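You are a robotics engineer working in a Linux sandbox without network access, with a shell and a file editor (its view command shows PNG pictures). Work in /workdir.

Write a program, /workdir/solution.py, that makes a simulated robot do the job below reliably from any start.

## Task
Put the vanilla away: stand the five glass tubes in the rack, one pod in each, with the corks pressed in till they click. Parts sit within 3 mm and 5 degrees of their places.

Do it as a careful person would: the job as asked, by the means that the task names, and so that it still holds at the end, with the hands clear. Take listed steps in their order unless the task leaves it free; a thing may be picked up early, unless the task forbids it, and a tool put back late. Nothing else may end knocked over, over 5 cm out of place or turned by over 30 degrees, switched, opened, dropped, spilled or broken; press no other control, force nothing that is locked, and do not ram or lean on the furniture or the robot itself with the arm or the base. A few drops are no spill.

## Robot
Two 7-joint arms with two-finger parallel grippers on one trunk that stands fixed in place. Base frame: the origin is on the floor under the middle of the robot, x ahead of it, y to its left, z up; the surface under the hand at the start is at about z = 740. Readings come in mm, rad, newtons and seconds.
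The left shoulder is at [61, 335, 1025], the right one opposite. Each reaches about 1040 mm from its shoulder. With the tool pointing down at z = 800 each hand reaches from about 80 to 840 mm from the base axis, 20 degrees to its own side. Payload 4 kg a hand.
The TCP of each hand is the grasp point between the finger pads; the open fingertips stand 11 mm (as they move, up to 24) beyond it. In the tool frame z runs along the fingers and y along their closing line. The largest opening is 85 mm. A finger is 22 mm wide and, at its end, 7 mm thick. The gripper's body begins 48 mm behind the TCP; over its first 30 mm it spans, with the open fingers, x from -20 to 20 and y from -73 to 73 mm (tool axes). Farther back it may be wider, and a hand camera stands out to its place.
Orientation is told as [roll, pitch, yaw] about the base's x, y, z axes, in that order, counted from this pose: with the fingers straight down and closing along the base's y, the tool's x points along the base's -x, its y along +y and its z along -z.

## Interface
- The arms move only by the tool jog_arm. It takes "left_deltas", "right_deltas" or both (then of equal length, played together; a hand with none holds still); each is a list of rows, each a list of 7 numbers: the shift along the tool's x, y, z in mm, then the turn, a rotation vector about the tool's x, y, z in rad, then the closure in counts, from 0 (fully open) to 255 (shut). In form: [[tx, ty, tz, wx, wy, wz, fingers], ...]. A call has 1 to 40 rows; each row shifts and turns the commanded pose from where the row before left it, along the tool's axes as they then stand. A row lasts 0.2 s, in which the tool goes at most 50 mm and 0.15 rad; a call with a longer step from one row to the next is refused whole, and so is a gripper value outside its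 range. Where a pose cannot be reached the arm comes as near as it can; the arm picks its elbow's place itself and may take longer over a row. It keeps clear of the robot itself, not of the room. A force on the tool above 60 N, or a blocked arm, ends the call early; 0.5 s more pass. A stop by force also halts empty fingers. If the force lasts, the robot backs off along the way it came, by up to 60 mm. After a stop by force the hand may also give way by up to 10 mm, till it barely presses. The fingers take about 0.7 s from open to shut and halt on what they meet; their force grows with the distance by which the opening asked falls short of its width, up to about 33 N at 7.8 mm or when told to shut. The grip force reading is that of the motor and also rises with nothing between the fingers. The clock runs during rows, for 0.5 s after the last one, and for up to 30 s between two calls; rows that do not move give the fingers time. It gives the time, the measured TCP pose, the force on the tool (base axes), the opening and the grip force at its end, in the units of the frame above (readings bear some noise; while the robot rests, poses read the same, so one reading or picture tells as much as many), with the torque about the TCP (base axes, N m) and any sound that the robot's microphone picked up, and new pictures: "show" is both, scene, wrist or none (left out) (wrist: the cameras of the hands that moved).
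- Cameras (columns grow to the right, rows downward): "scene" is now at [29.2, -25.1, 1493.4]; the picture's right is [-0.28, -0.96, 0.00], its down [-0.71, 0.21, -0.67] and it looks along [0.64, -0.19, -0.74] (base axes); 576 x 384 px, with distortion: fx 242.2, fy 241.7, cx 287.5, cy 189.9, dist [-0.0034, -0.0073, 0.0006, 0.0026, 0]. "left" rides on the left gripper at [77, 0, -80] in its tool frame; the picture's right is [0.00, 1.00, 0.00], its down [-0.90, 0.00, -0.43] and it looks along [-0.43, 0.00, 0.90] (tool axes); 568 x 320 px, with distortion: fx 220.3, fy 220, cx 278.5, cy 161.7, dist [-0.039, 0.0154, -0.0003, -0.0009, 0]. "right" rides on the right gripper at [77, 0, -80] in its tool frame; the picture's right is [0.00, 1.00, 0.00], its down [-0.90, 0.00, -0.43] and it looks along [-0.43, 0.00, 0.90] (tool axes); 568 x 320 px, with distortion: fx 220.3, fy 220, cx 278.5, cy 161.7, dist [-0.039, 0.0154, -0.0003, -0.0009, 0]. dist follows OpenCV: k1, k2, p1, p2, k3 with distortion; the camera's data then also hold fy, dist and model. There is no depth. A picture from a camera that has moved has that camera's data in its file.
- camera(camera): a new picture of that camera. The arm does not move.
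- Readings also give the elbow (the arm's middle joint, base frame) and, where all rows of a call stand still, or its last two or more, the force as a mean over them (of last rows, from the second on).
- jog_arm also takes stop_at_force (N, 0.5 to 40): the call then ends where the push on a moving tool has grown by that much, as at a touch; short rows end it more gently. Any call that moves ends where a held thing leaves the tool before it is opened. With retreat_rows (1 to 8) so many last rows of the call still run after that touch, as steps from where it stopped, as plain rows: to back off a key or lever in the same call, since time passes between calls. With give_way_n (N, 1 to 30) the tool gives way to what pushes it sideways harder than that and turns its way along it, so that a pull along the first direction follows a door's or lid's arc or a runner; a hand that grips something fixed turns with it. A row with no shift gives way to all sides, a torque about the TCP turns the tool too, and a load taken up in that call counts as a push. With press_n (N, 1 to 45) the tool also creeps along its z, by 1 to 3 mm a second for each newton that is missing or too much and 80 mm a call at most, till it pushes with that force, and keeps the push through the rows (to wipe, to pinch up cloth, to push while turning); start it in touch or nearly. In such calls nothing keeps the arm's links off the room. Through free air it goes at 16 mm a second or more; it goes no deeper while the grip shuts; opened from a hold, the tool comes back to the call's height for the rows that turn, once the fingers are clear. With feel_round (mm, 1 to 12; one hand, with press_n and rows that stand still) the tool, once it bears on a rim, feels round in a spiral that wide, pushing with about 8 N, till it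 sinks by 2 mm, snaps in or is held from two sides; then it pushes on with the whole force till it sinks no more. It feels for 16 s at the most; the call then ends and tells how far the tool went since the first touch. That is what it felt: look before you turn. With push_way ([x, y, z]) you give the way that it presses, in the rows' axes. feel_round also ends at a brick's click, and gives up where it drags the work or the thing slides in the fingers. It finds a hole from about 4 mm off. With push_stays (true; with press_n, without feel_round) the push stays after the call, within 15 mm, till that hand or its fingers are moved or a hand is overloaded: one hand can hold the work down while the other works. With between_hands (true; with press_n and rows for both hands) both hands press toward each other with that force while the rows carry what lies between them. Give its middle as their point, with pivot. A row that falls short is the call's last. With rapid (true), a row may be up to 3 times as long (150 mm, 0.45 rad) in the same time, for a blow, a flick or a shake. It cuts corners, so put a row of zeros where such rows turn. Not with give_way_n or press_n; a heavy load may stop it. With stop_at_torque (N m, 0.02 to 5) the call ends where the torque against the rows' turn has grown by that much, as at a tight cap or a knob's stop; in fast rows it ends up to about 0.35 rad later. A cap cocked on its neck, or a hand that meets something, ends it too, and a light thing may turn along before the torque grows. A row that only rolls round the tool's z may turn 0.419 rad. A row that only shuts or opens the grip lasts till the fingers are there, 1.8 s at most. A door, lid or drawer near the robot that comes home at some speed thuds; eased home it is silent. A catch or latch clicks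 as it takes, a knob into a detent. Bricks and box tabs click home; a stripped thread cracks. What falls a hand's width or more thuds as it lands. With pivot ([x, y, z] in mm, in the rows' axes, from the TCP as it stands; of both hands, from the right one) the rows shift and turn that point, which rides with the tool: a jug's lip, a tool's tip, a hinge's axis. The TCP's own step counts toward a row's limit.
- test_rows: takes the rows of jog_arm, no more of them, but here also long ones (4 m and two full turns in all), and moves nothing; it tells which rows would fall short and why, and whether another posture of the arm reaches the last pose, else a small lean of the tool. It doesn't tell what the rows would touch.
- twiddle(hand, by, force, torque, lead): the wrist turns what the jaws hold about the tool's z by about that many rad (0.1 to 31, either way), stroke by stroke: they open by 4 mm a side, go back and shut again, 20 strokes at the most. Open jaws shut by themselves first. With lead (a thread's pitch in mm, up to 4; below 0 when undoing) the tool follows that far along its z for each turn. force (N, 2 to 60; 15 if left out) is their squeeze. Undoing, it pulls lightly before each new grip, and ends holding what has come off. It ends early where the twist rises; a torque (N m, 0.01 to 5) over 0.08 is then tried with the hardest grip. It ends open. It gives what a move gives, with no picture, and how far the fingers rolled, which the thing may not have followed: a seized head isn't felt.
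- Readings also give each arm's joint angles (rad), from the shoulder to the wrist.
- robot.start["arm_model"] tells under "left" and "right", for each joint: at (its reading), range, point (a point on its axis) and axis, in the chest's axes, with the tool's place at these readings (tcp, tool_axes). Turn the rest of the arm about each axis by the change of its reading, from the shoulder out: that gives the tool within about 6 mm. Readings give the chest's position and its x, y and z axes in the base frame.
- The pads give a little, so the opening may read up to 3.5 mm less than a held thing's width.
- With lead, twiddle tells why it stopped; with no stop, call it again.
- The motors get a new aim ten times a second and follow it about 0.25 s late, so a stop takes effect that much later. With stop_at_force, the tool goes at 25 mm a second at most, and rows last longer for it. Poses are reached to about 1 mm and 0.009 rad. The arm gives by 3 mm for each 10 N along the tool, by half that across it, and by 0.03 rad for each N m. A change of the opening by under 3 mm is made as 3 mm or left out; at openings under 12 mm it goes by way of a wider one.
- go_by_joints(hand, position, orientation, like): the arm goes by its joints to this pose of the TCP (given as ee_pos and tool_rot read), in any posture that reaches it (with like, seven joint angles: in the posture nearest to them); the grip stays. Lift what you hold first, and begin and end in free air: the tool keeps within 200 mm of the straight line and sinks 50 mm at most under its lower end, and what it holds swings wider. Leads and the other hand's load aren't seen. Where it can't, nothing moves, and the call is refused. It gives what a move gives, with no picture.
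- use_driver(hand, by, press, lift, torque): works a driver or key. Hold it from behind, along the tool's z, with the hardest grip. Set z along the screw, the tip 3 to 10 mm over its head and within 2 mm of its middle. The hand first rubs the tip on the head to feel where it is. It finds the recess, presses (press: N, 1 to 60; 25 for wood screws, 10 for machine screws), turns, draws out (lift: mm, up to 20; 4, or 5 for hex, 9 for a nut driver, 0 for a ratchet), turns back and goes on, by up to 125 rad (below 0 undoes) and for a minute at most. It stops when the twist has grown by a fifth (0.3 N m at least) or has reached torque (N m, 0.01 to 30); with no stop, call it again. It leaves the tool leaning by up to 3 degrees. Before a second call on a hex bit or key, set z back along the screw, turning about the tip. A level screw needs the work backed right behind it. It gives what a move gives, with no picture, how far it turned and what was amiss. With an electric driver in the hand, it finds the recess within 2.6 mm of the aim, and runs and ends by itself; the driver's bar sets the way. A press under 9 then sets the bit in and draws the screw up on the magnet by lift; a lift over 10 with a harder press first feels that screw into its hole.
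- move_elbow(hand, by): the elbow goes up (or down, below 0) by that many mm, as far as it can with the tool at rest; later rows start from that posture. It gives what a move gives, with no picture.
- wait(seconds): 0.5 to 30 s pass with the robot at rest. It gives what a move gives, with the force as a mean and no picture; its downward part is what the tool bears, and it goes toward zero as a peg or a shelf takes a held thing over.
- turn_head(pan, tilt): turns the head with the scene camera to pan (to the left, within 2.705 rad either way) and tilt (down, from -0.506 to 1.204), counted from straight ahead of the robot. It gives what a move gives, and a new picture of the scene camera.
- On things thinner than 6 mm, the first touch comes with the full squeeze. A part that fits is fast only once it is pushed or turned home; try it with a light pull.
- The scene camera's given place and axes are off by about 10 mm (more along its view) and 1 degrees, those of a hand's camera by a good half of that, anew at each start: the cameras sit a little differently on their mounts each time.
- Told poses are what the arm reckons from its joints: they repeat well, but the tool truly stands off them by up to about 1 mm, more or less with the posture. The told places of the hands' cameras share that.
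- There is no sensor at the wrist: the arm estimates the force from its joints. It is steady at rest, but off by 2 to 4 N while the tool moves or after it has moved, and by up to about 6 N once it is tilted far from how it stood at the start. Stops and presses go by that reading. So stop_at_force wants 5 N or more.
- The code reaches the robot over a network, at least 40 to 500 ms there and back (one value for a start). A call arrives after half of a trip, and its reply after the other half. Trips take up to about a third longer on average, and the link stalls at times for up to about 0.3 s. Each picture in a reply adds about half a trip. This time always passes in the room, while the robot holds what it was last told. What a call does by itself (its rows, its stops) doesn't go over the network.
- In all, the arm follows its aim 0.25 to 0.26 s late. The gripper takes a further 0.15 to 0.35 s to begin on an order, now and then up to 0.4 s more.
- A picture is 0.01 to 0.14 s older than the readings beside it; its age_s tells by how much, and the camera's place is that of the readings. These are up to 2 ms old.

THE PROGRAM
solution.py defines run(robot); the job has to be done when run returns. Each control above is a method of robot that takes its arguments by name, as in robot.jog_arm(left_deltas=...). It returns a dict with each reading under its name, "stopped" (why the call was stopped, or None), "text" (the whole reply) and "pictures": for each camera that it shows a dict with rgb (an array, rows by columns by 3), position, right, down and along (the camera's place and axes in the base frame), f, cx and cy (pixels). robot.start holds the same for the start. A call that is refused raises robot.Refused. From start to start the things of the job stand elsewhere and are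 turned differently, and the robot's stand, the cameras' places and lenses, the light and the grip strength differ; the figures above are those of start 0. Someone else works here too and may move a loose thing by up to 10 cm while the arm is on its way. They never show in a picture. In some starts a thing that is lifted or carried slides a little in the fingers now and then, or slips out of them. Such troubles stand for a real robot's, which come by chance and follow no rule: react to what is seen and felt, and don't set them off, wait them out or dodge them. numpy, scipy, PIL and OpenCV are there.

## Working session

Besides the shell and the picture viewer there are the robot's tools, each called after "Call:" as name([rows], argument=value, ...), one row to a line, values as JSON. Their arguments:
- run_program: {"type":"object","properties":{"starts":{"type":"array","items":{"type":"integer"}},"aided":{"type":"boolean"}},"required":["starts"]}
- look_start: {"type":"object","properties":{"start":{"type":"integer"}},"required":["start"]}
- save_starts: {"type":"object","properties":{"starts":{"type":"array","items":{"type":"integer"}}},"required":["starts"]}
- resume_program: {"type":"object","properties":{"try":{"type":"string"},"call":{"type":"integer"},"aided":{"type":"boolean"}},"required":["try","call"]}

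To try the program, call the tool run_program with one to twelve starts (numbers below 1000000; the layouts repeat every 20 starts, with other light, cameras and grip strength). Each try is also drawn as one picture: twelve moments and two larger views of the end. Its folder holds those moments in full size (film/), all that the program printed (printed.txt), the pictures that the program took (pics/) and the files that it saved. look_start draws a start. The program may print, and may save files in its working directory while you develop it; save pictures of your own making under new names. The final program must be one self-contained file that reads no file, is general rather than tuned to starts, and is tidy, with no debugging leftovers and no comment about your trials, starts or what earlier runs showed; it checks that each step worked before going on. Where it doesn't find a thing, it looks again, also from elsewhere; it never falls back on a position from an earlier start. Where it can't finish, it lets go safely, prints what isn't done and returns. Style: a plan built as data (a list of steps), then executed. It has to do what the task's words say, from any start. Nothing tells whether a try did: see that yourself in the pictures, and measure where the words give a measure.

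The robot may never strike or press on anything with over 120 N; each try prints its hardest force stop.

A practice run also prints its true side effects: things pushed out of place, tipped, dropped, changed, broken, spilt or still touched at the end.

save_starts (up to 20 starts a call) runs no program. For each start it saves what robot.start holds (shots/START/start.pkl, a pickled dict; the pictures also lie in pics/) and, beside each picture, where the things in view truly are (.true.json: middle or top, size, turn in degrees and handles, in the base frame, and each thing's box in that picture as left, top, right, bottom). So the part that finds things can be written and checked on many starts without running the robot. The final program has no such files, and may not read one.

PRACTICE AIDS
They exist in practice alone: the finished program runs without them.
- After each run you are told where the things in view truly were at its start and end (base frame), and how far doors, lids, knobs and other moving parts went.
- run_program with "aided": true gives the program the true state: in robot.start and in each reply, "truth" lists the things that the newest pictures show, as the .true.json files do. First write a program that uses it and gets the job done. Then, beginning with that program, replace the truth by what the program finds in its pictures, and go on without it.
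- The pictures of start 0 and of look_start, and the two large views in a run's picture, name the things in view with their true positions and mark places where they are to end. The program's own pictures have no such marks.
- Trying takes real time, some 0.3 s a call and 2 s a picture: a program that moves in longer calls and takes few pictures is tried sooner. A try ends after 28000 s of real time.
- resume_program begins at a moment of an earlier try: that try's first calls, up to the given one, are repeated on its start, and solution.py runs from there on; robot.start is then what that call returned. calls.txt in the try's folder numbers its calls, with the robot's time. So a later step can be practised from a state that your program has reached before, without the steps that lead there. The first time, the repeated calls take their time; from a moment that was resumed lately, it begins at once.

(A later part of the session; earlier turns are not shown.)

Call:
run_program(starts=[61,64,65,66,67,71,72,73,74,77,78,79], aided=true)

```text
start 61: the program ran to its end; ended at 1471 s after 772 calls; force stops 0; side effects: none; picture: runs/015_start61/film.png
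truly, at the start (base frame, mm): tube rack middle [567.0, 25.0, 784.0], turned -83.0 degrees; glass tube middle [561.0, 437.0, 766.0], turned -92.0 degrees; whole vanilla pod middle [617.0, -194.0, 764.0], turned -96.0 degrees; glass tube middle [559.0, 381.0, 766.0], turned -92.0 degrees; whole vanilla pod middle [611.0, -242.0, 764.0], turned -96.0 degrees; glass tube middle [557.0, 325.0, 766.0], turned -92.0 degrees; whole vanilla pod middle [606.0, -289.0, 764.0], turned -96.0 degrees; glass tube middle [554.0, 269.0, 766.0], turned -92.0 degrees; whole vanilla pod middle [601.0, -337.0, 764.0], turned -96.0 degrees; glass tube middle [552.0, 213.0, 766.0], turned -92.0 degrees; whole vanilla pod middle [596.0, -385.0, 764.0], turned -96.0 degrees; cork stopper middle [376.0, -254.0, 753.0], turned -56.0 degrees; cork stopper middle [466.0, -57.0, 753.0], turned -5.0 degrees; cork stopper middle [558.0, -481.0, 753.0], turned 4.0 degrees; cork stopper middle [610.0, -485.0, 753.0], turned 25.0 degrees; cork stopper middle [439.0, -475.0, 753.0], turned -161.0 degrees
truly, at the end (base frame, mm): tube rack middle [566.0, 26.0, 784.0], turned -83.0 degrees; glass tube middle [559.0, 73.0, 838.0], turned -137.0 degrees; whole vanilla pod middle [575.0, -22.0, 828.0], turned -36.0 degrees; glass tube middle [572.0, -22.0, 838.0], turned -127.0 degrees; whole vanilla pod middle [582.0, -72.0, 829.0], turned -24.0 degrees; glass tube middle [566.0, 26.0, 838.0], turned -129.0 degrees; whole vanilla pod middle [567.0, 25.0, 829.0], turned -32.0 degrees; glass tube middle [554.0, 120.0, 838.0], turned -137.0 degrees; whole vanilla pod middle [558.0, 121.0, 829.0], turned -43.0 degrees; glass tube middle [578.0, -70.0, 838.0], turned -114.0 degrees; whole vanilla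 pod middle [563.0, 74.0, 829.0], turned -44.0 degrees; cork stopper middle [578.0, -70.0, 920.0], turned 26.0 degrees; cork stopper middle [566.0, 26.0, 920.0], turned 47.0 degrees; cork stopper middle [572.0, -22.0, 920.0], turned -35.0 degrees; cork stopper middle [554.0, 120.0, 920.0], turned 131.0 degrees; cork stopper middle [559.0, 73.0, 920.0], turned -109.0 degrees
   heard thud at call 379 set a cork in tube 1 lineup
   [call 379] set a cork in tube 1: the cork slipped out of the right hand
   heard thud at call 586 set a cork in tube 5 lineup
   [call 586] set a cork in tube 5: the cork slipped out of the right hand
   [call 656] set a cork in tube 5: the cork had to be set down to be taken anew
   [call 666] press the cork of tube 5 till it clicks: the cork is not felt where it should be
   [call 736] press the cork of tube 5 till it clicks: the cork met something 10 mm above its place
   [call 747] press the cork of tube 5 till it clicks: the cork met something 10 mm above its place
All five tubes are filled and corked.
calls 772 time 1470.9 cpu 183

start 64: the program ran to its end; ended at 928 s after 563 calls; force stops 0; side effects: none; picture: runs/015_start64/film.png
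truly, at the start (base frame, mm): tube rack middle [612.0, 72.0, 784.0], turned -96.0 degrees; glass tube middle [608.0, 482.0, 766.0], turned -90.0 degrees; whole vanilla pod middle [685.0, -158.0, 764.0], turned -100.0 degrees; glass tube middle [608.0, 426.0, 766.0], turned -90.0 degrees; whole vanilla pod middle [678.0, -206.0, 764.0], turned -100.0 degrees; glass tube middle [608.0, 370.0, 766.0], turned -90.0 degrees; whole vanilla pod middle [670.0, -253.0, 764.0], turned -100.0 degrees; glass tube middle [608.0, 314.0, 766.0], turned -90.0 degrees; whole vanilla pod middle [662.0, -300.0, 764.0], turned -100.0 degrees; glass tube middle [608.0, 258.0, 766.0], turned -90.0 degrees; whole vanilla pod middle [654.0, -348.0, 764.0], turned -100.0 degrees; cork stopper middle [549.0, -300.0, 763.0], turned 115.0 degrees; cork stopper middle [428.0, -399.0, 753.0], turned -173.0 degrees; cork stopper middle [584.0, -389.0, 753.0], turned 153.0 degrees; cork stopper middle [450.0, 14.0, 753.0], turned -85.0 degrees; cork stopper middle [654.0, -104.0, 753.0], turned 4.0 degrees
truly, at the end (base frame, mm): tube rack middle [612.0, 72.0, 784.0], turned -96.0 degrees; glass tube middle [618.0, 120.0, 838.0], turned -141.0 degrees; whole vanilla pod middle [605.0, -28.0, 829.0], turned -56.0 degrees; glass tube middle [602.0, -24.0, 838.0], turned -144.0 degrees; whole vanilla pod middle [607.0, 20.0, 829.0], turned -51.0 degrees; glass tube middle [613.0, 73.0, 838.0], turned -141.0 degrees; whole vanilla pod middle [622.0, 163.0, 829.0], turned -51.0 degrees; glass tube middle [622.0, 167.0, 838.0], turned -140.0 degrees; whole vanilla pod middle [617.0, 116.0, 829.0], turned -51.0 degrees; glass tube middle [607.0, 25.0, 838.0], turned -130.0 degrees; whole vanilla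 pod middle [616.0, 69.0, 829.0], turned -50.0 degrees; cork stopper middle [602.0, -24.0, 920.0], turned 155.0 degrees; cork stopper middle [613.0, 73.0, 920.0], turned -134.0 degrees; cork stopper middle [607.0, 25.0, 920.0], turned -78.0 degrees; cork stopper middle [618.0, 120.0, 920.0], turned -136.0 degrees; cork stopper middle [622.0, 167.0, 920.0], turned -62.0 degrees
All five tubes are filled and corked.
calls 563 time 927.4 cpu 106

start 65: the program ran to its end; ended at 791 s after 563 calls; force stops 0; side effects: none; picture: runs/015_start65/film.png
truly, at the start (base frame, mm): tube rack middle [648.0, 60.0, 784.0], turned -90.0 degrees; glass tube middle [665.0, 481.0, 766.0], turned -79.0 degrees; whole vanilla pod middle [698.0, -150.0, 764.0], turned -90.0 degrees; glass tube middle [675.0, 426.0, 766.0], turned -79.0 degrees; whole vanilla pod middle [698.0, -198.0, 764.0], turned -90.0 degrees; glass tube middle [685.0, 371.0, 766.0], turned -79.0 degrees; whole vanilla pod middle [698.0, -246.0, 764.0], turned -90.0 degrees; glass tube middle [695.0, 316.0, 766.0], turned -79.0 degrees; whole vanilla pod middle [698.0, -294.0, 764.0], turned -90.0 degrees; glass tube middle [706.0, 261.0, 766.0], turned -79.0 degrees; whole vanilla pod middle [698.0, -342.0, 764.0], turned -90.0 degrees; cork stopper middle [587.0, -413.0, 753.0], turned -96.0 degrees; cork stopper middle [635.0, -410.0, 753.0], turned -124.0 degrees; cork stopper middle [549.0, -294.0, 763.0], turned 78.0 degrees; cork stopper middle [720.0, -104.0, 753.0], turned -73.0 degrees; cork stopper middle [758.0, -410.0, 753.0], turned -45.0 degrees
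truly, at the end (base frame, mm): tube rack middle [648.0, 60.0, 784.0], turned -90.0 degrees; glass tube middle [648.0, 156.0, 838.0], turned -141.0 degrees; whole vanilla pod middle [652.0, -39.0, 829.0], turned -33.0 degrees; glass tube middle [648.0, 13.0, 838.0], turned -138.0 degrees; whole vanilla pod middle [648.0, 8.0, 829.0], turned -45.0 degrees; glass tube middle [649.0, 60.0, 838.0], turned -139.0 degrees; whole vanilla pod middle [649.0, 56.0, 829.0], turned -56.0 degrees; glass tube middle [648.0, 109.0, 838.0], turned -137.0 degrees; whole vanilla pod middle [650.0, 105.0, 829.0], turned -45.0 degrees; glass tube middle [648.0, -36.0, 838.0], turned -141.0 degrees; whole vanilla pod middle [649.0, 152.0, 829.0], turned -44.0 degrees; cork stopper middle [649.0, 60.0, 920.0], turned -51.0 degrees; cork stopper middle [648.0, 109.0, 920.0], turned -79.0 degrees; cork stopper middle [648.0, -36.0, 920.0], turned 123.0 degrees; cork stopper middle [648.0, 13.0, 920.0], turned -119.0 degrees; cork stopper middle [648.0, 156.0, 920.0], turned 0.0 degrees
All five tubes are filled and corked.
calls 563 time 790.6 cpu 103

start 66: the program ran to its end; ended at 784 s after 564 calls; force stops 0; side effects: none; picture: runs/015_start66/film.png
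truly, at the start (base frame, mm): tube rack middle [622.0, -42.0, 784.0], turned -101.0 degrees; glass tube middle [590.0, 377.0, 766.0], turned -82.0 degrees; whole vanilla pod middle [642.0, -240.0, 764.0], turned -92.0 degrees; glass tube middle [598.0, 322.0, 766.0], turned -82.0 degrees; whole vanilla pod middle [640.0, -288.0, 764.0], turned -92.0 degrees; glass tube middle [605.0, 266.0, 766.0], turned -82.0 degrees; whole vanilla pod middle [639.0, -336.0, 764.0], turned -92.0 degrees; glass tube middle [613.0, 211.0, 766.0], turned -82.0 degrees; whole vanilla pod middle [637.0, -384.0, 764.0], turned -92.0 degrees; glass tube middle [620.0, 155.0, 766.0], turned -82.0 degrees; whole vanilla pod middle [636.0, -432.0, 764.0], turned -92.0 degrees; cork stopper middle [517.0, 50.0, 753.0], turned -54.0 degrees; cork stopper middle [493.0, -223.0, 763.0], turned -78.0 degrees; cork stopper middle [457.0, -374.0, 753.0], turned -6.0 degrees; cork stopper middle [525.0, -506.0, 753.0], turned -128.0 degrees; cork stopper middle [702.0, -513.0, 753.0], turned 36.0 degrees
truly, at the end (base frame, mm): tube rack middle [622.0, -42.0, 784.0], turned -101.0 degrees; glass tube middle [642.0, 52.0, 838.0], turned -146.0 degrees; whole vanilla pod middle [641.0, 48.0, 829.0], turned -57.0 degrees; glass tube middle [622.0, -41.0, 838.0], turned -145.0 degrees; whole vanilla pod middle [612.0, -93.0, 829.0], turned -56.0 degrees; glass tube middle [613.0, -89.0, 838.0], turned -147.0 degrees; whole vanilla pod middle [632.0, 2.0, 829.0], turned -56.0 degrees; glass tube middle [632.0, 6.0, 838.0], turned -146.0 degrees; whole vanilla pod middle [605.0, -139.0, 829.0], turned -60.0 degrees; glass tube middle [604.0, -136.0, 838.0], turned -151.0 degrees; whole vanilla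 pod middle [621.0, -46.0, 829.0], turned -57.0 degrees; cork stopper middle [622.0, -41.0, 920.0], turned -112.0 degrees; cork stopper middle [604.0, -136.0, 920.0], turned -45.0 degrees; cork stopper middle [613.0, -89.0, 920.0], turned 27.0 degrees; cork stopper middle [642.0, 52.0, 920.0], turned -94.0 degrees; cork stopper middle [632.0, 6.0, 920.0], turned 69.0 degrees
All five tubes are filled and corked.
calls 564 time 784.1 cpu 103

start 67: the program ran to its end; ended at 1113 s after 696 calls; force stops 0; side effects: none; picture: runs/015_start67/film.png
truly, at the start (base frame, mm): tube rack middle [550.0, 49.0, 784.0], turned -104.0 degrees; glass tube middle [571.0, 473.0, 766.0], turned -94.0 degrees; whole vanilla pod middle [598.0, -150.0, 764.0], turned -90.0 degrees; glass tube middle [567.0, 417.0, 766.0], turned -94.0 degrees; whole vanilla pod middle [598.0, -198.0, 764.0], turned -90.0 degrees; glass tube middle [563.0, 361.0, 766.0], turned -94.0 degrees; whole vanilla pod middle [598.0, -246.0, 764.0], turned -90.0 degrees; glass tube middle [558.0, 305.0, 766.0], turned -94.0 degrees; whole vanilla pod middle [598.0, -294.0, 764.0], turned -90.0 degrees; glass tube middle [554.0, 250.0, 766.0], turned -94.0 degrees; whole vanilla pod middle [598.0, -342.0, 764.0], turned -90.0 degrees; cork stopper middle [433.0, -87.0, 753.0], turned -6.0 degrees; cork stopper middle [463.0, -413.0, 753.0], turned 157.0 degrees; cork stopper middle [417.0, 37.0, 753.0], turned -123.0 degrees; cork stopper middle [539.0, -409.0, 753.0], turned -27.0 degrees; cork stopper middle [386.0, -229.0, 753.0], turned 14.0 degrees
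truly, at the end (base frame, mm): tube rack middle [553.0, 48.0, 784.0], turned -103.0 degrees; glass tube middle [574.0, 141.0, 838.0], turned -144.0 degrees; whole vanilla pod middle [543.0, 1.0, 828.0], turned -50.0 degrees; glass tube middle [530.0, -46.0, 838.0], turned -173.0 degrees; whole vanilla pod middle [529.0, -50.0, 829.0], turned -57.0 degrees; glass tube middle [552.0, 48.0, 838.0], turned -173.0 degrees; whole vanilla pod middle [552.0, 44.0, 829.0], turned -57.0 degrees; glass tube middle [564.0, 95.0, 838.0], turned -140.0 degrees; whole vanilla pod middle [567.0, 92.0, 829.0], turned -58.0 degrees; glass tube middle [542.0, 2.0, 838.0], turned -144.0 degrees; whole vanilla pod middle [574.0, 137.0, 829.0], turned -58.0 degrees; cork stopper middle [530.0, -46.0, 920.0], turned -35.0 degrees; cork stopper middle [542.0, 2.0, 920.0], turned -172.0 degrees; cork stopper middle [564.0, 95.0, 920.0], turned 178.0 degrees; cork stopper middle [552.0, 48.0, 920.0], turned 5.0 degrees; cork stopper middle [574.0, 141.0, 920.0], turned 45.0 degrees
   [call 91] stand a tube in hole 1: stopped in row 6 (left hand): the arm was blocked (upper arm on something outside); the commanded pose is now the measured one
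   [call 139] stand a tube in hole 1: stopped in row 5 (left hand): the arm was blocked (upper arm on something outside); the commanded pose is now the measured one
   [call 262] stand a tube in hole 4: the tube has been moved
All five tubes are filled and corked.
calls 694 time 1113.1 cpu 228

start 71: the program ran to its end; ended at 955 s after 588 calls; force stops 0; side effects: none; picture: runs/015_start71/film.png
truly, at the start (base frame, mm): tube rack middle [565.0, 2.0, 784.0], turned -90.0 degrees; glass tube middle [575.0, 437.0, 766.0], turned -94.0 degrees; whole vanilla pod middle [627.0, -194.0, 764.0], turned -88.0 degrees; glass tube middle [571.0, 381.0, 766.0], turned -94.0 degrees; whole vanilla pod middle [629.0, -242.0, 764.0], turned -88.0 degrees; glass tube middle [567.0, 325.0, 766.0], turned -94.0 degrees; whole vanilla pod middle [631.0, -290.0, 764.0], turned -88.0 degrees; glass tube middle [563.0, 269.0, 766.0], turned -94.0 degrees; whole vanilla pod middle [632.0, -338.0, 764.0], turned -88.0 degrees; glass tube middle [559.0, 213.0, 766.0], turned -94.0 degrees; whole vanilla pod middle [634.0, -386.0, 764.0], turned -88.0 degrees; cork stopper middle [656.0, -18.0, 753.0], turned -149.0 degrees; cork stopper middle [649.0, -89.0, 753.0], turned 99.0 degrees; cork stopper middle [614.0, -447.0, 753.0], turned -179.0 degrees; cork stopper middle [391.0, -174.0, 753.0], turned -38.0 degrees; cork stopper middle [529.0, -422.0, 763.0], turned -54.0 degrees
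truly, at the end (base frame, mm): tube rack middle [565.0, 2.0, 784.0], turned -90.0 degrees; glass tube middle [565.0, 50.0, 838.0], turned -135.0 degrees; whole vanilla pod middle [568.0, -49.0, 829.0], turned -44.0 degrees; glass tube middle [565.0, -94.0, 838.0], turned -139.0 degrees; whole vanilla pod middle [569.0, 51.0, 829.0], turned -45.0 degrees; glass tube middle [565.0, 2.0, 838.0], turned -140.0 degrees; whole vanilla pod middle [565.0, -96.0, 828.0], turned -58.0 degrees; glass tube middle [565.0, 98.0, 838.0], turned -133.0 degrees; whole vanilla pod middle [568.0, -2.0, 829.0], turned -50.0 degrees; glass tube middle [565.0, -46.0, 838.0], turned -131.0 degrees; whole vanilla pod middle [569.0, 95.0, 829.0], turned -44.0 degrees; cork stopper middle [565.0, -46.0, 920.0], turned -163.0 degrees; cork stopper middle [565.0, 98.0, 920.0], turned -97.0 degrees; cork stopper middle [565.0, 2.0, 920.0], turned -100.0 degrees; cork stopper middle [565.0, 50.0, 920.0], turned 8.0 degrees; cork stopper middle [565.0, -94.0, 920.0], turned -9.0 degrees
   [call 434] set a cork in tube 3: the cork is not where it was seen
All five tubes are filled and corked.
calls 588 time 954.6 cpu 128

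start 72: the program ran to its end; ended at 793 s after 539 calls; force stops 0; side effects: none; picture: runs/015_start72/film.png
truly, at the start (base frame, mm): tube rack middle [540.0, -37.0, 784.0], turned -93.0 degrees; glass tube middle [618.0, 388.0, 766.0], turned -102.0 degrees; whole vanilla pod middle [604.0, -256.0, 764.0], turned -77.0 degrees; glass tube middle [607.0, 333.0, 766.0], turned -102.0 degrees; whole vanilla pod middle [615.0, -303.0, 764.0], turned -77.0 degrees; glass tube middle [595.0, 278.0, 766.0], turned -102.0 degrees; whole vanilla pod middle [625.0, -349.0, 764.0], turned -77.0 degrees; glass tube middle [583.0, 223.0, 766.0], turned -102.0 degrees; whole vanilla pod middle [636.0, -396.0, 764.0], turned -77.0 degrees; glass tube middle [572.0, 169.0, 766.0], turned -102.0 degrees; whole vanilla pod middle [647.0, -443.0, 764.0], turned -77.0 degrees; cork stopper middle [476.0, -363.0, 763.0], turned -116.0 degrees; cork stopper middle [655.0, -111.0, 753.0], turned -93.0 degrees; cork stopper middle [426.0, -302.0, 753.0], turned 37.0 degrees; cork stopper middle [486.0, -308.0, 763.0], turned -19.0 degrees; cork stopper middle [549.0, -517.0, 753.0], turned -151.0 degrees
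truly, at the end (base frame, mm): tube rack middle [540.0, -38.0, 784.0], turned -93.0 degrees; glass tube middle [540.0, -38.0, 838.0], turned -137.0 degrees; whole vanilla pod middle [539.0, -137.0, 829.0], turned -69.0 degrees; glass tube middle [538.0, -86.0, 838.0], turned -139.0 degrees; whole vanilla pod middle [541.0, -90.0, 829.0], turned -38.0 degrees; glass tube middle [543.0, 10.0, 838.0], turned -139.0 degrees; whole vanilla pod middle [540.0, -41.0, 829.0], turned -102.0 degrees; glass tube middle [545.0, 58.0, 838.0], turned -138.0 degrees; whole vanilla pod middle [543.0, 7.0, 829.0], turned -75.0 degrees; glass tube middle [536.0, -134.0, 838.0], turned -140.0 degrees; whole vanilla pod middle [545.0, 54.0, 829.0], turned -48.0 degrees; cork stopper middle [538.0, -86.0, 920.0], turned -75.0 degrees; cork stopper middle [543.0, 10.0, 920.0], turned -52.0 degrees; cork stopper middle [540.0, -38.0, 920.0], turned 78.0 degrees; cork stopper middle [536.0, -134.0, 920.0], turned 24.0 degrees; cork stopper middle [545.0, 58.0, 920.0], turned 162.0 degrees
All five tubes are filled and corked.
calls 539 time 792.7 cpu 100

start 73: the program ran to its end; ended at 854 s after 594 calls; force stops 0; side effects: none; picture: runs/015_start73/film.png
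truly, at the start (base frame, mm): tube rack middle [598.0, 10.0, 784.0], turned -90.0 degrees; glass tube middle [627.0, 425.0, 766.0], turned -83.0 degrees; whole vanilla pod middle [648.0, -200.0, 764.0], turned -90.0 degrees; glass tube middle [634.0, 369.0, 766.0], turned -83.0 degrees; whole vanilla pod middle [648.0, -248.0, 764.0], turned -90.0 degrees; glass tube middle [641.0, 314.0, 766.0], turned -83.0 degrees; whole vanilla pod middle [648.0, -296.0, 764.0], turned -90.0 degrees; glass tube middle [647.0, 258.0, 766.0], turned -83.0 degrees; whole vanilla pod middle [648.0, -344.0, 764.0], turned -90.0 degrees; glass tube middle [654.0, 202.0, 766.0], turned -83.0 degrees; whole vanilla pod middle [648.0, -392.0, 764.0], turned -90.0 degrees; cork stopper middle [547.0, -371.0, 763.0], turned 102.0 degrees; cork stopper middle [490.0, -452.0, 753.0], turned 167.0 degrees; cork stopper middle [601.0, -467.0, 753.0], turned 116.0 degrees; cork stopper middle [672.0, -88.0, 753.0], turned 105.0 degrees; cork stopper middle [437.0, -212.0, 753.0], turned -2.0 degrees
truly, at the end (base frame, mm): tube rack middle [599.0, 10.0, 784.0], turned -90.0 degrees; glass tube middle [600.0, 10.0, 838.0], turned -136.0 degrees; whole vanilla pod middle [600.0, -89.0, 829.0], turned -48.0 degrees; glass tube middle [599.0, -37.0, 838.0], turned -137.0 degrees; whole vanilla pod middle [599.0, -42.0, 829.0], turned -45.0 degrees; glass tube middle [600.0, 58.0, 838.0], turned -135.0 degrees; whole vanilla pod middle [603.0, 7.0, 829.0], turned -45.0 degrees; glass tube middle [600.0, 106.0, 838.0], turned -135.0 degrees; whole vanilla pod middle [604.0, 55.0, 829.0], turned -47.0 degrees; glass tube middle [599.0, -86.0, 838.0], turned -139.0 degrees; whole vanilla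 pod middle [604.0, 103.0, 829.0], turned -45.0 degrees; cork stopper middle [599.0, -86.0, 920.0], turned 146.0 degrees; cork stopper middle [600.0, 106.0, 920.0], turned -124.0 degrees; cork stopper middle [600.0, 10.0, 920.0], turned 161.0 degrees; cork stopper middle [599.0, -37.0, 920.0], turned 31.0 degrees; cork stopper middle [600.0, 58.0, 920.0], turned 42.0 degrees
All five tubes are filled and corked.
calls 593 time 853.9 cpu 106

start 74: the program ran to its end; ended at 3056 s after 1412 calls; force stops 0; side effects: none; picture: runs/015_start74/film.png
truly, at the start (base frame, mm): tube rack middle [604.0, 116.0, 784.0], turned -90.0 degrees; glass tube middle [632.0, 538.0, 766.0], turned -96.0 degrees; whole vanilla pod middle [676.0, -91.0, 764.0], turned -92.0 degrees; glass tube middle [626.0, 483.0, 766.0], turned -96.0 degrees; whole vanilla pod middle [674.0, -139.0, 764.0], turned -92.0 degrees; glass tube middle [621.0, 427.0, 766.0], turned -96.0 degrees; whole vanilla pod middle [672.0, -187.0, 764.0], turned -92.0 degrees; glass tube middle [615.0, 371.0, 766.0], turned -96.0 degrees; whole vanilla pod middle [671.0, -235.0, 764.0], turned -92.0 degrees; glass tube middle [609.0, 316.0, 766.0], turned -96.0 degrees; whole vanilla pod middle [669.0, -283.0, 764.0], turned -92.0 degrees; cork stopper middle [457.0, 3.0, 753.0], turned 122.0 degrees; cork stopper middle [705.0, 106.0, 753.0], turned 102.0 degrees; cork stopper middle [415.0, -230.0, 753.0], turned 70.0 degrees; cork stopper middle [456.0, 68.0, 753.0], turned -106.0 degrees; cork stopper middle [488.0, -117.0, 753.0], turned -79.0 degrees
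truly, at the end (base frame, mm): tube rack middle [604.0, 104.0, 784.0], turned -92.0 degrees; glass tube middle [604.0, 104.0, 838.0], turned -134.0 degrees; whole vanilla pod middle [607.0, 58.0, 829.0], turned -47.0 degrees; glass tube middle [603.0, 56.0, 838.0], turned -145.0 degrees; whole vanilla pod middle [674.0, -139.0, 764.0], turned -92.0 degrees; glass tube middle [602.0, 8.0, 838.0], turned -148.0 degrees; whole vanilla pod middle [672.0, -187.0, 764.0], turned -92.0 degrees; glass tube middle [656.0, 326.0, 771.0], turned -109.0 degrees; whole vanilla pod middle [603.0, 6.0, 829.0], turned -58.0 degrees; glass tube middle [630.0, 268.0, 766.0], turned -101.0 degrees; whole vanilla pod middle [604.0, 100.0, 829.0], turned -45.0 degrees; cork stopper middle [602.0, 8.0, 920.0], turned 76.0 degrees; cork stopper middle [604.0, 104.0, 920.0], turned 55.0 degrees; cork stopper middle [415.0, -230.0, 753.0], turned 70.0 degrees; cork stopper middle [456.0, 68.0, 753.0], turned -106.0 degrees; cork stopper middle [603.0, 56.0, 920.0], turned -35.0 degrees
   [call 82] stand a tube in hole 1: the tube has been moved
   [call 134] stand a tube in hole 1: the tube is not where it was seen
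   [call 215] stand a tube in hole 2: the tube is not where it was seen
   [call 265] stand a tube in hole 2: the tube is not where it was seen
   [call 343] stand a tube in hole 3: the tube is not where it was seen
   [call 391] stand a tube in hole 3: the tube is not where it was seen
   [call 481] stand a tube in hole 4: the tube has been moved
   [call 527] stand a tube in hole 4: the tube is not where it was seen
   [call 575] stand a tube in hole 4: the tube is not where it was seen
   [call 620] stand a tube in hole 4: the tube is not where it was seen
   [call 662] stand a tube in hole 4: the tube can't be taken where it lies
   [call 706] stand a tube in hole 4: the tube is not where it was seen
   [call 763] stand a tube in hole 4: the tube is seen differently at each look
   [call 826] stand a tube in hole 4: the tube is seen differently at each look
   [call 869] stand a tube in hole 5: the tube is not where it was seen
   [call 913] stand a tube in hole 5: the tube is not where it was seen
   [call 957] stand a tube in hole 5: the tube is not where it was seen
   [call 1004] stand a tube in hole 5: the tube is not where it was seen
   [call 1047] stand a tube in hole 5: the tube is not where it was seen
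   [call 1091] stand a tube in hole 5: the tube is not where it was seen
   [call 1133] stand a tube in hole 5: no tube was found that can be taken
   [call 1175] stand a tube in hole 5: no tube was found that can be taken
Not done: stand a tube in hole 4; stand a tube in hole 5; put a pod in tube 5; put a pod in tube 4; set a cork in tube 4; press the cork of tube 4 till it clicks; set a cork in tube 5; press the cork of tube 5 till it clicks
calls 1411 time 3055.4 cpu 1044

start 77: the program ran to its end; ended at 964 s after 618 calls; force stops 0; side effects: none; picture: runs/015_start77/film.png
truly, at the start (base frame, mm): tube rack middle [547.0, -53.0, 784.0], turned -87.0 degrees; glass tube middle [602.0, 379.0, 766.0], turned -95.0 degrees; whole vanilla pod middle [598.0, -250.0, 764.0], turned -90.0 degrees; glass tube middle [597.0, 323.0, 766.0], turned -95.0 degrees; whole vanilla pod middle [598.0, -298.0, 764.0], turned -90.0 degrees; glass tube middle [592.0, 267.0, 766.0], turned -95.0 degrees; whole vanilla pod middle [598.0, -346.0, 764.0], turned -90.0 degrees; glass tube middle [587.0, 211.0, 766.0], turned -95.0 degrees; whole vanilla pod middle [598.0, -394.0, 764.0], turned -90.0 degrees; glass tube middle [581.0, 156.0, 766.0], turned -95.0 degrees; whole vanilla pod middle [598.0, -442.0, 764.0], turned -90.0 degrees; cork stopper middle [498.0, -391.0, 763.0], turned -134.0 degrees; cork stopper middle [438.0, -117.0, 753.0], turned 77.0 degrees; cork stopper middle [738.0, -415.0, 753.0], turned -89.0 degrees; cork stopper middle [474.0, -498.0, 753.0], turned -135.0 degrees; cork stopper middle [366.0, -436.0, 753.0], turned -153.0 degrees
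truly, at the end (base frame, mm): tube rack middle [547.0, -53.0, 784.0], turned -87.0 degrees; glass tube middle [552.0, -149.0, 838.0], turned -133.0 degrees; whole vanilla pod middle [553.0, -153.0, 829.0], turned -41.0 degrees; glass tube middle [545.0, -5.0, 838.0], turned -133.0 degrees; whole vanilla pod middle [550.0, -106.0, 829.0], turned -43.0 degrees; glass tube middle [543.0, 43.0, 838.0], turned -142.0 degrees; whole vanilla pod middle [547.0, -56.0, 829.0], turned -93.0 degrees; glass tube middle [550.0, -101.0, 838.0], turned -133.0 degrees; whole vanilla pod middle [548.0, 43.0, 829.0], turned -41.0 degrees; glass tube middle [548.0, -54.0, 838.0], turned -133.0 degrees; whole vanilla pod middle [549.0, -9.0, 829.0], turned -43.0 degrees; cork stopper middle [552.0, -149.0, 920.0], turned -86.0 degrees; cork stopper middle [550.0, -101.0, 920.0], turned 136.0 degrees; cork stopper middle [545.0, -5.0, 920.0], turned 16.0 degrees; cork stopper middle [548.0, -54.0, 920.0], turned -177.0 degrees; cork stopper middle [543.0, 43.0, 920.0], turned -135.0 degrees
   [call 425] set a cork in tube 2: the cork had to be set down to be taken anew
   [call 431] set a cork in tube 2: the cork is not where it was seen
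All five tubes are filled and corked.
calls 618 time 963.8 cpu 132

start 78: the program ran to its end; ended at 868 s after 565 calls; force stops 0; side effects: none; picture: runs/015_start78/film.png
truly, at the start (base frame, mm): tube rack middle [593.0, 66.0, 784.0], turned -90.0 degrees; glass tube middle [673.0, 486.0, 766.0], turned -106.0 degrees; whole vanilla pod middle [648.0, -150.0, 764.0], turned -90.0 degrees; glass tube middle [658.0, 432.0, 766.0], turned -106.0 degrees; whole vanilla pod middle [648.0, -198.0, 764.0], turned -90.0 degrees; glass tube middle [643.0, 378.0, 766.0], turned -106.0 degrees; whole vanilla pod middle [648.0, -246.0, 764.0], turned -90.0 degrees; glass tube middle [628.0, 324.0, 766.0], turned -106.0 degrees; whole vanilla pod middle [648.0, -294.0, 764.0], turned -90.0 degrees; glass tube middle [613.0, 270.0, 766.0], turned -106.0 degrees; whole vanilla pod middle [648.0, -342.0, 764.0], turned -90.0 degrees; cork stopper middle [505.0, 174.0, 753.0], turned -64.0 degrees; cork stopper middle [652.0, -410.0, 753.0], turned 43.0 degrees; cork stopper middle [450.0, -115.0, 753.0], turned -123.0 degrees; cork stopper middle [548.0, -328.0, 763.0], turned 178.0 degrees; cork stopper middle [494.0, -416.0, 753.0], turned 93.0 degrees
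truly, at the end (base frame, mm): tube rack middle [593.0, 66.0, 784.0], turned -90.0 degrees; glass tube middle [593.0, 19.0, 838.0], turned -126.0 degrees; whole vanilla pod middle [593.0, 15.0, 829.0], turned -44.0 degrees; glass tube middle [592.0, 67.0, 838.0], turned -133.0 degrees; whole vanilla pod middle [595.0, -31.0, 828.0], turned -49.0 degrees; glass tube middle [594.0, -30.0, 838.0], turned -140.0 degrees; whole vanilla pod middle [595.0, 63.0, 829.0], turned -43.0 degrees; glass tube middle [592.0, 115.0, 838.0], turned -133.0 degrees; whole vanilla pod middle [591.0, 159.0, 829.0], turned -50.0 degrees; glass tube middle [592.0, 163.0, 838.0], turned -136.0 degrees; whole vanilla pod middle [596.0, 111.0, 829.0], turned -43.0 degrees; cork stopper middle [592.0, 67.0, 920.0], turned -139.0 degrees; cork stopper middle [593.0, 19.0, 920.0], turned 87.0 degrees; cork stopper middle [592.0, 163.0, 920.0], turned -78.0 degrees; cork stopper middle [594.0, -30.0, 920.0], turned -137.0 degrees; cork stopper middle [592.0, 115.0, 920.0], turned 138.0 degrees
All five tubes are filled and corked.
calls 565 time 868.3 cpu 103

start 79: the program ran to its end; ended at 860 s after 554 calls; force stops 0; side effects: none; picture: runs/015_start79/film.png
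truly, at the start (base frame, mm): tube rack middle [553.0, -94.0, 784.0], turned -85.0 degrees; glass tube middle [556.0, 318.0, 766.0], turned -94.0 degrees; whole vanilla pod middle [598.0, -300.0, 764.0], turned -90.0 degrees; glass tube middle [552.0, 262.0, 766.0], turned -94.0 degrees; whole vanilla pod middle [598.0, -348.0, 764.0], turned -90.0 degrees; glass tube middle [548.0, 206.0, 766.0], turned -94.0 degrees; whole vanilla pod middle [598.0, -396.0, 764.0], turned -90.0 degrees; glass tube middle [544.0, 150.0, 766.0], turned -94.0 degrees; whole vanilla pod middle [598.0, -444.0, 764.0], turned -90.0 degrees; glass tube middle [540.0, 94.0, 766.0], turned -94.0 degrees; whole vanilla pod middle [598.0, -492.0, 764.0], turned -90.0 degrees; cork stopper middle [642.0, -44.0, 753.0], turned -14.0 degrees; cork stopper middle [688.0, -251.0, 753.0], turned -150.0 degrees; cork stopper middle [665.0, -159.0, 753.0], turned -33.0 degrees; cork stopper middle [536.0, -546.0, 753.0], turned 45.0 degrees; cork stopper middle [432.0, -244.0, 753.0], turned -94.0 degrees
truly, at the end (base frame, mm): tube rack middle [553.0, -94.0, 784.0], turned -85.0 degrees; glass tube middle [553.0, -95.0, 838.0], turned -134.0 degrees; whole vanilla pod middle [560.0, -145.0, 829.0], turned -43.0 degrees; glass tube middle [543.0, 1.0, 838.0], turned -140.0 degrees; whole vanilla pod middle [562.0, -192.0, 829.0], turned -38.0 degrees; glass tube middle [561.0, -190.0, 838.0], turned -135.0 degrees; whole vanilla pod middle [557.0, -98.0, 829.0], turned -43.0 degrees; glass tube middle [556.0, -142.0, 838.0], turned -131.0 degrees; whole vanilla pod middle [549.0, -50.0, 829.0], turned -42.0 degrees; glass tube middle [548.0, -46.0, 838.0], turned -122.0 degrees; whole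 vanilla pod middle [544.0, -4.0, 829.0], turned -39.0 degrees; cork stopper middle [556.0, -142.0, 920.0], turned 4.0 degrees; cork stopper middle [543.0, 1.0, 920.0], turned 149.0 degrees; cork stopper middle [553.0, -95.0, 920.0], turned 17.0 degrees; cork stopper middle [548.0, -46.0, 920.0], turned 4.0 degrees; cork stopper middle [561.0, -190.0, 920.0], turned 16.0 degrees
All five tubes are filled and corked.
calls 554 time 859.5 cpu 107
```

```bash
cd /workdir; awk '/^STOCK/{if(!s++)f=1} f{print} /^  140 /{exit}' runs/015_start74/log.txt | grep -v "survey" | cut -c1-170
```

```text
STOCK rack [604.6 116.1 740. ] 0.2
STOCK table [749.  110.9 740. ] -0.0
STOCK tray [ 607.3 -191.9  740. ] -2.0
STOCK board [ 632.4 -185.4  740. ] -1.9
STOCK card [858.4 107.5 740. ] 0.3
STOCK tube [626.9 482.2 764.7] 0
STOCK tube [621.4 426.2 765.6] 0
STOCK tube [632.5 538.6 762.7] 0
STOCK tube [614.6 373.  752.4] 0
STOCK tube [610.1 314.6 760.9] 0
STOCK pod [ 669.2 -283.5  764.8] 0
STOCK pod [ 672.6 -187.5  765.4] 0
STOCK pod [ 674.3 -139.7  765.7] 0
STOCK pod [ 670.8 -235.4  765. ] 0
STOCK pod [676.4 -91.8 765.4] 0
STOCK cork [ 488.2 -117.1  753.8] 0
STOCK cork [455.5  67.3 753.6] 0
STOCK cork [457.    3.4 754.1] 0
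STOCK cork [705.7 105.5 753.5] 0
STOCK cork [ 414.7 -229.3  753.6] 0
STEP stand a tube in hole 1 cpu 61
  77 182.5 jog l take 4 [617.8, 347.3, 880.5] w 35.1 F [0.2, 0.8, 1.5] [-0.49, 0.95, -0.99, 1.3, 0.79, 1.29, -0.41]  
  78 183.5 jog l take 1 [617.4, 347.5, 880.5] w 35.1 F [0.3, 0.5, 1.4] [-0.49, 0.95, -0.99, 1.31, 0.79, 1.29, -0.41]  
  79 PIC take left
FIT look_again tube 0.48 [626.2 486.9 761.1] tilt 90 err [ 0.2  3.9 -5.4] 0.4deg foot [ 0.2  4.  -5.9] (tilt 90)
FIT check tube 0.48 [626.2 486.8 761.2] tilt 90 err [ 0.2  3.8 -5.3] 0.4deg foot [ 0.2  4.  -5.8] (tilt 90)
  80 186.6 jog l take 4 [650.9, 484.0, 847.1] w 35.1 F [0.4, 0.4, 0.4] [-0.63, 1.08, -0.95, 1.1, 0.84, 1.32, -0.12]  
  81 188.3 jog l take 1 [650.6, 484.9, 846.7] w 35.1 F [0.4, 1.0, 0.8] [-0.63, 1.08, -0.95, 1.1, 0.84, 1.32, -0.12]  
  82 PIC take left
FIT look_again tube 0.28 [626.2 487.6 760.4] tilt 90 err [ 0.2  4.6 -6.1] 0.3deg foot [ 0.3  4.6 -6.6] (tilt 90)
FIT check tube 0.06 [625.6 486.5 760.4] tilt 90 err [-0.4  3.5 -6.1] 0.3deg foot [-0.4  3.7 -6.6] (tilt 90)
TROUBLE Lost the tube has been moved
  83 194.2 jog l witness 20 [530.7, 146.6, 972.2] w 10.5 F [-0.7, 2.9, 0.8] [-0.73, 0.76, -1.5, 2.11, 1.49, 0.63, 0.56]  
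  84 195.1 jog l witness 1 [530.6, 146.5, 972.1] w 10.5 F [-0.2, 1.9, 1.2] [-0.74, 0.76, -1.5, 2.11, 1.49, 0.63, 0.56]  
  85 PIC witness left
FIT shows tube -0.01 [603.4  18.  838.1] tilt 0 err [  -5.6 -298.    71.6] 90.0deg foot [  73.9 -306.3   -8.4] (tilt 90)
  90 208.6 go_ l ease 0 [391.8, 130.2, 980.0] w 85.3 F [0.6, 1.0, 1.9] [-0.38, 0.38, -1.45, 2.1, 0.95, 0.97, -1.58]  
  110 239.8 go_ r ease 0 [391.9, -89.5, 979.2] w 85.3 F [0.6, -0.2, 0.3] [-0.13, 0.4, -1.3, 2.03, 0.96, 1.03, -1.66]  
FIT find_fixture rack 0.44 [605.2 115.4 740. ]  err [ 1.2 -0.6] 0.2
FIT find_fixture table 0.71 [748.8 110.7 740. ]  
FIT find_fixture tray 0.36 [ 607.9 -176.8  740. ]  
FIT find_fixture board 0.37 [ 632.6 -184.8  740. ]  
FIT find_fixture card 0.76 [858.9 107.5 740. ]  
FIT find_parts tube 0.31 [621.1 428.5 758.4] tilt 90 
FIT find_parts tube 0.39 [626.5 482.3 765.1] tilt 90 
FIT find_parts tube 0.30 [615.6 371.3 759.7] tilt 90 
FIT find_parts tube 0.36 [632.3 538.5 764.3] tilt 90 
FIT find_parts tube 0.41 [609.4 315.1 765.5] tilt 90 
FIT find_parts tube 0.22 [863.9  75.4 757.6] tilt 90 
FIT find_parts tube 0.31 [599.  485.2 764.2] tilt 90 
FIT find_parts tube 0.10 [689.8 415.5 752.2] tilt 90 
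FIT find_parts tube 0.12 [658.2 485.1 751.4] tilt 90 
FIT find_parts pod 0.55 [ 669.8 -283.2  764.9] tilt 90 
FIT find_parts pod 0.55 [ 673.2 -187.2  765.1] tilt 90 
FIT find_parts pod 0.56 [ 671.4 -235.2  765.1] tilt 90 
FIT find_parts pod 0.55 [676.1 -91.4 765.6] tilt 90 
FIT find_parts pod 0.54 [ 674.6 -139.5  765.8] tilt 90 
FIT find_parts pod 0.37 [662.  -90.7 765.5] tilt 90 
FIT find_parts pod 0.35 [ 649.5 -139.9  752.4] tilt 90 
FIT find_parts pod 0.30 [ 496.8 -242.4  749.7] tilt 90 
FIT find_parts pod 0.31 [ 718.1 -162.4  765.2] tilt 90 
FIT find_parts cork 0.27 [ 487.9 -117.1  753.4] tilt 0 
FIT find_parts cork 0.30 [457.4   3.3 754.3] tilt 0 
FIT find_parts cork 0.18 [456.2  67.9 754. ] tilt 0 
FIT find_parts cork 0.29 [705.8 105.4 754.3] tilt 0 
FIT find_parts cork 0.19 [ 414.7 -229.4  753.5] tilt 0 
FIT find_parts cork 0.10 [411.6  68.  753.3] tilt 90 
FIT find_parts cork 0.09 [413.2  16.3 753.4] tilt 90 
FIT find_parts cork 0.12 [409.6 674.8 753.3] tilt 180 
FIT find_parts cork 0.10 [ 413.1 -476.6  752.9] tilt 0 
STOCK rack [605.2 115.4 740. ] 0.2
STOCK table [748.8 110.7 740. ] 0.0
STOCK tray [ 607.9 -176.8  740. ] -1.9
STOCK board [ 632.6 -184.8  740. ] -1.8
STOCK card [858.9 107.5 740. ] 0.3
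STOCK tube [626.5 482.3 765.1] 0
STOCK tube [609.4 315.1 765.5] 0
STOCK tube [632.3 538.5 764.3] 0
STOCK tube [621.1 428.5 758.4] 0
STOCK tube [615.6 371.3 759.7] 0
STOCK pod [ 671.4 -235.2  765.1] 0
STOCK pod [ 669.8 -283.2  764.9] 0
STOCK pod [ 673.2 -187.2  765.1] 0
STOCK pod [676.1 -91.4 765.6] 0
STOCK pod [ 674.6 -139.5  765.8] 0
STOCK cork [457.4   3.3 754.3] 0
STOCK cork [ 487.9 -117.1  753.4] 0
STOCK cork [705.8 105.4 754.3] 0
STOCK cork [456.2  67.9 754. ] 0
STOCK cork [ 414.7 -229.4  753.5] 0
  125 287.0 jog l take 7 [646.0, 631.0, 860.3] w 35.6 F [-1.6, 1.5, 1.2] [-0.77, 1.28, -1.21, 0.62, 0.98, 1.65, 0.29]  
  126 287.9 jog l take 1 [646.0, 630.7, 860.2] w 35.6 F [-1.2, 1.6, 1.1] [-0.77, 1.28, -1.21, 0.62, 0.98, 1.65, 0.29]  
  127 PIC take left
FIT look_again tube 0.33 [625.4 475.2 760.3] tilt 90 err [-0.6 -7.8 -6.2] 1.6deg foot [ -0.8 -10.   -6.9] (tilt 90)
FIT check tube 0.34 [625.3 474.9 760.4] tilt 90 err [-0.7 -8.1 -6.1] 1.3deg foot [-0.9 -9.8 -6.8] (tilt 90)
  128 290.3 jog l take 4 [650.3, 475.2, 845.1] w 35.6 F [-0.7, 1.5, 0.4] [-0.72, 1.22, -1.24, 1.04, 0.96, 1.46, -0.15]  
  129 291.2 jog l take 1 [650.2, 475.5, 844.7] w 35.6 F [-1.1, 1.1, 0.9] [-0.72, 1.22, -1.24, 1.04, 0.96, 1.46, -0.15]  
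  130 PIC take left
FIT look_again tube 0.25 [626.7 483.4 757.8] tilt 90 err [ 0.7  0.4 -8.7] 179.1deg foot [159.9 -15.1  -9.1] (tilt 90)
FIT check tube 0.36 [625.7 483.5 757.9] tilt 90 err [-0.3  0.5 -8.6] 179.2deg foot [158.9 -15.1  -9. ] (tilt 90)
  131 299.1 jog l take 30 [601.4, 485.3, 841.5] w 35.6 F [-0.3, -0.1, 1.4] [-0.04, 0.82, 0.44, 1.36, -0.37, 1.05, -2.51]  
  132 313.3 go_ l ease 0 [601.9, 485.2, 842.2] w 35.6 F [0.2, 1.1, 1.2] [-0.62, 0.9, -0.68, 1.34, -2.55, -1.1, -0.04]  
  133 314.2 jog l take 1 [601.8, 485.3, 842.1] w 35.6 F [0.1, 1.2, 1.2] [-0.62, 0.9, -0.68, 1.34, -2.55, -1.1, -0.04]  
  134 PIC take left
FIT look_again tube 0.15 [625.6 475.2 758.5] tilt 90 err [ 16.6 -19.8 -12. ] 3.0deg foot [ 16.4 -20.9  -8. ] (tilt 87)
TROUBLE Lost the tube is not where it was seen
  135 324.1 jog l witness 40 [603.6, 209.5, 971.0] w 10.5 F [-1.6, 2.2, 1.4] [-0.81, 0.7, -1.05, 1.89, -0.1, 0.3, 2.03]  
  136 326.0 jog l witness 6 [603.8, 164.6, 971.6] w 10.5 F [-1.6, 1.5, 1.0] [-0.68, 0.8, -1.12, 1.66, 0.22, 0.62, 2.42]  
  137 327.0 jog l witness 1 [603.8, 165.0, 971.7] w 10.5 F [-1.5, 1.6, 0.9] [-0.68, 0.8, -1.12, 1.66, 0.22, 0.62, 2.41]  
  138 PIC witness left
FIT shows tube 0.04 [603.1  21.8 836.9] tilt 0 err [  -5.9 -295.2   70.4] 90.0deg foot [  73.6 -303.9   -9.6] (tilt 90)
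  140 336.9 go_ l ease 0 [416.4, 300.6, 980.1] w 85.3 F [-0.7, 1.4, 1.1] [-1.35, 0.36, -1.79, 2.23, 0.82, 0.73, -0.94]  
```

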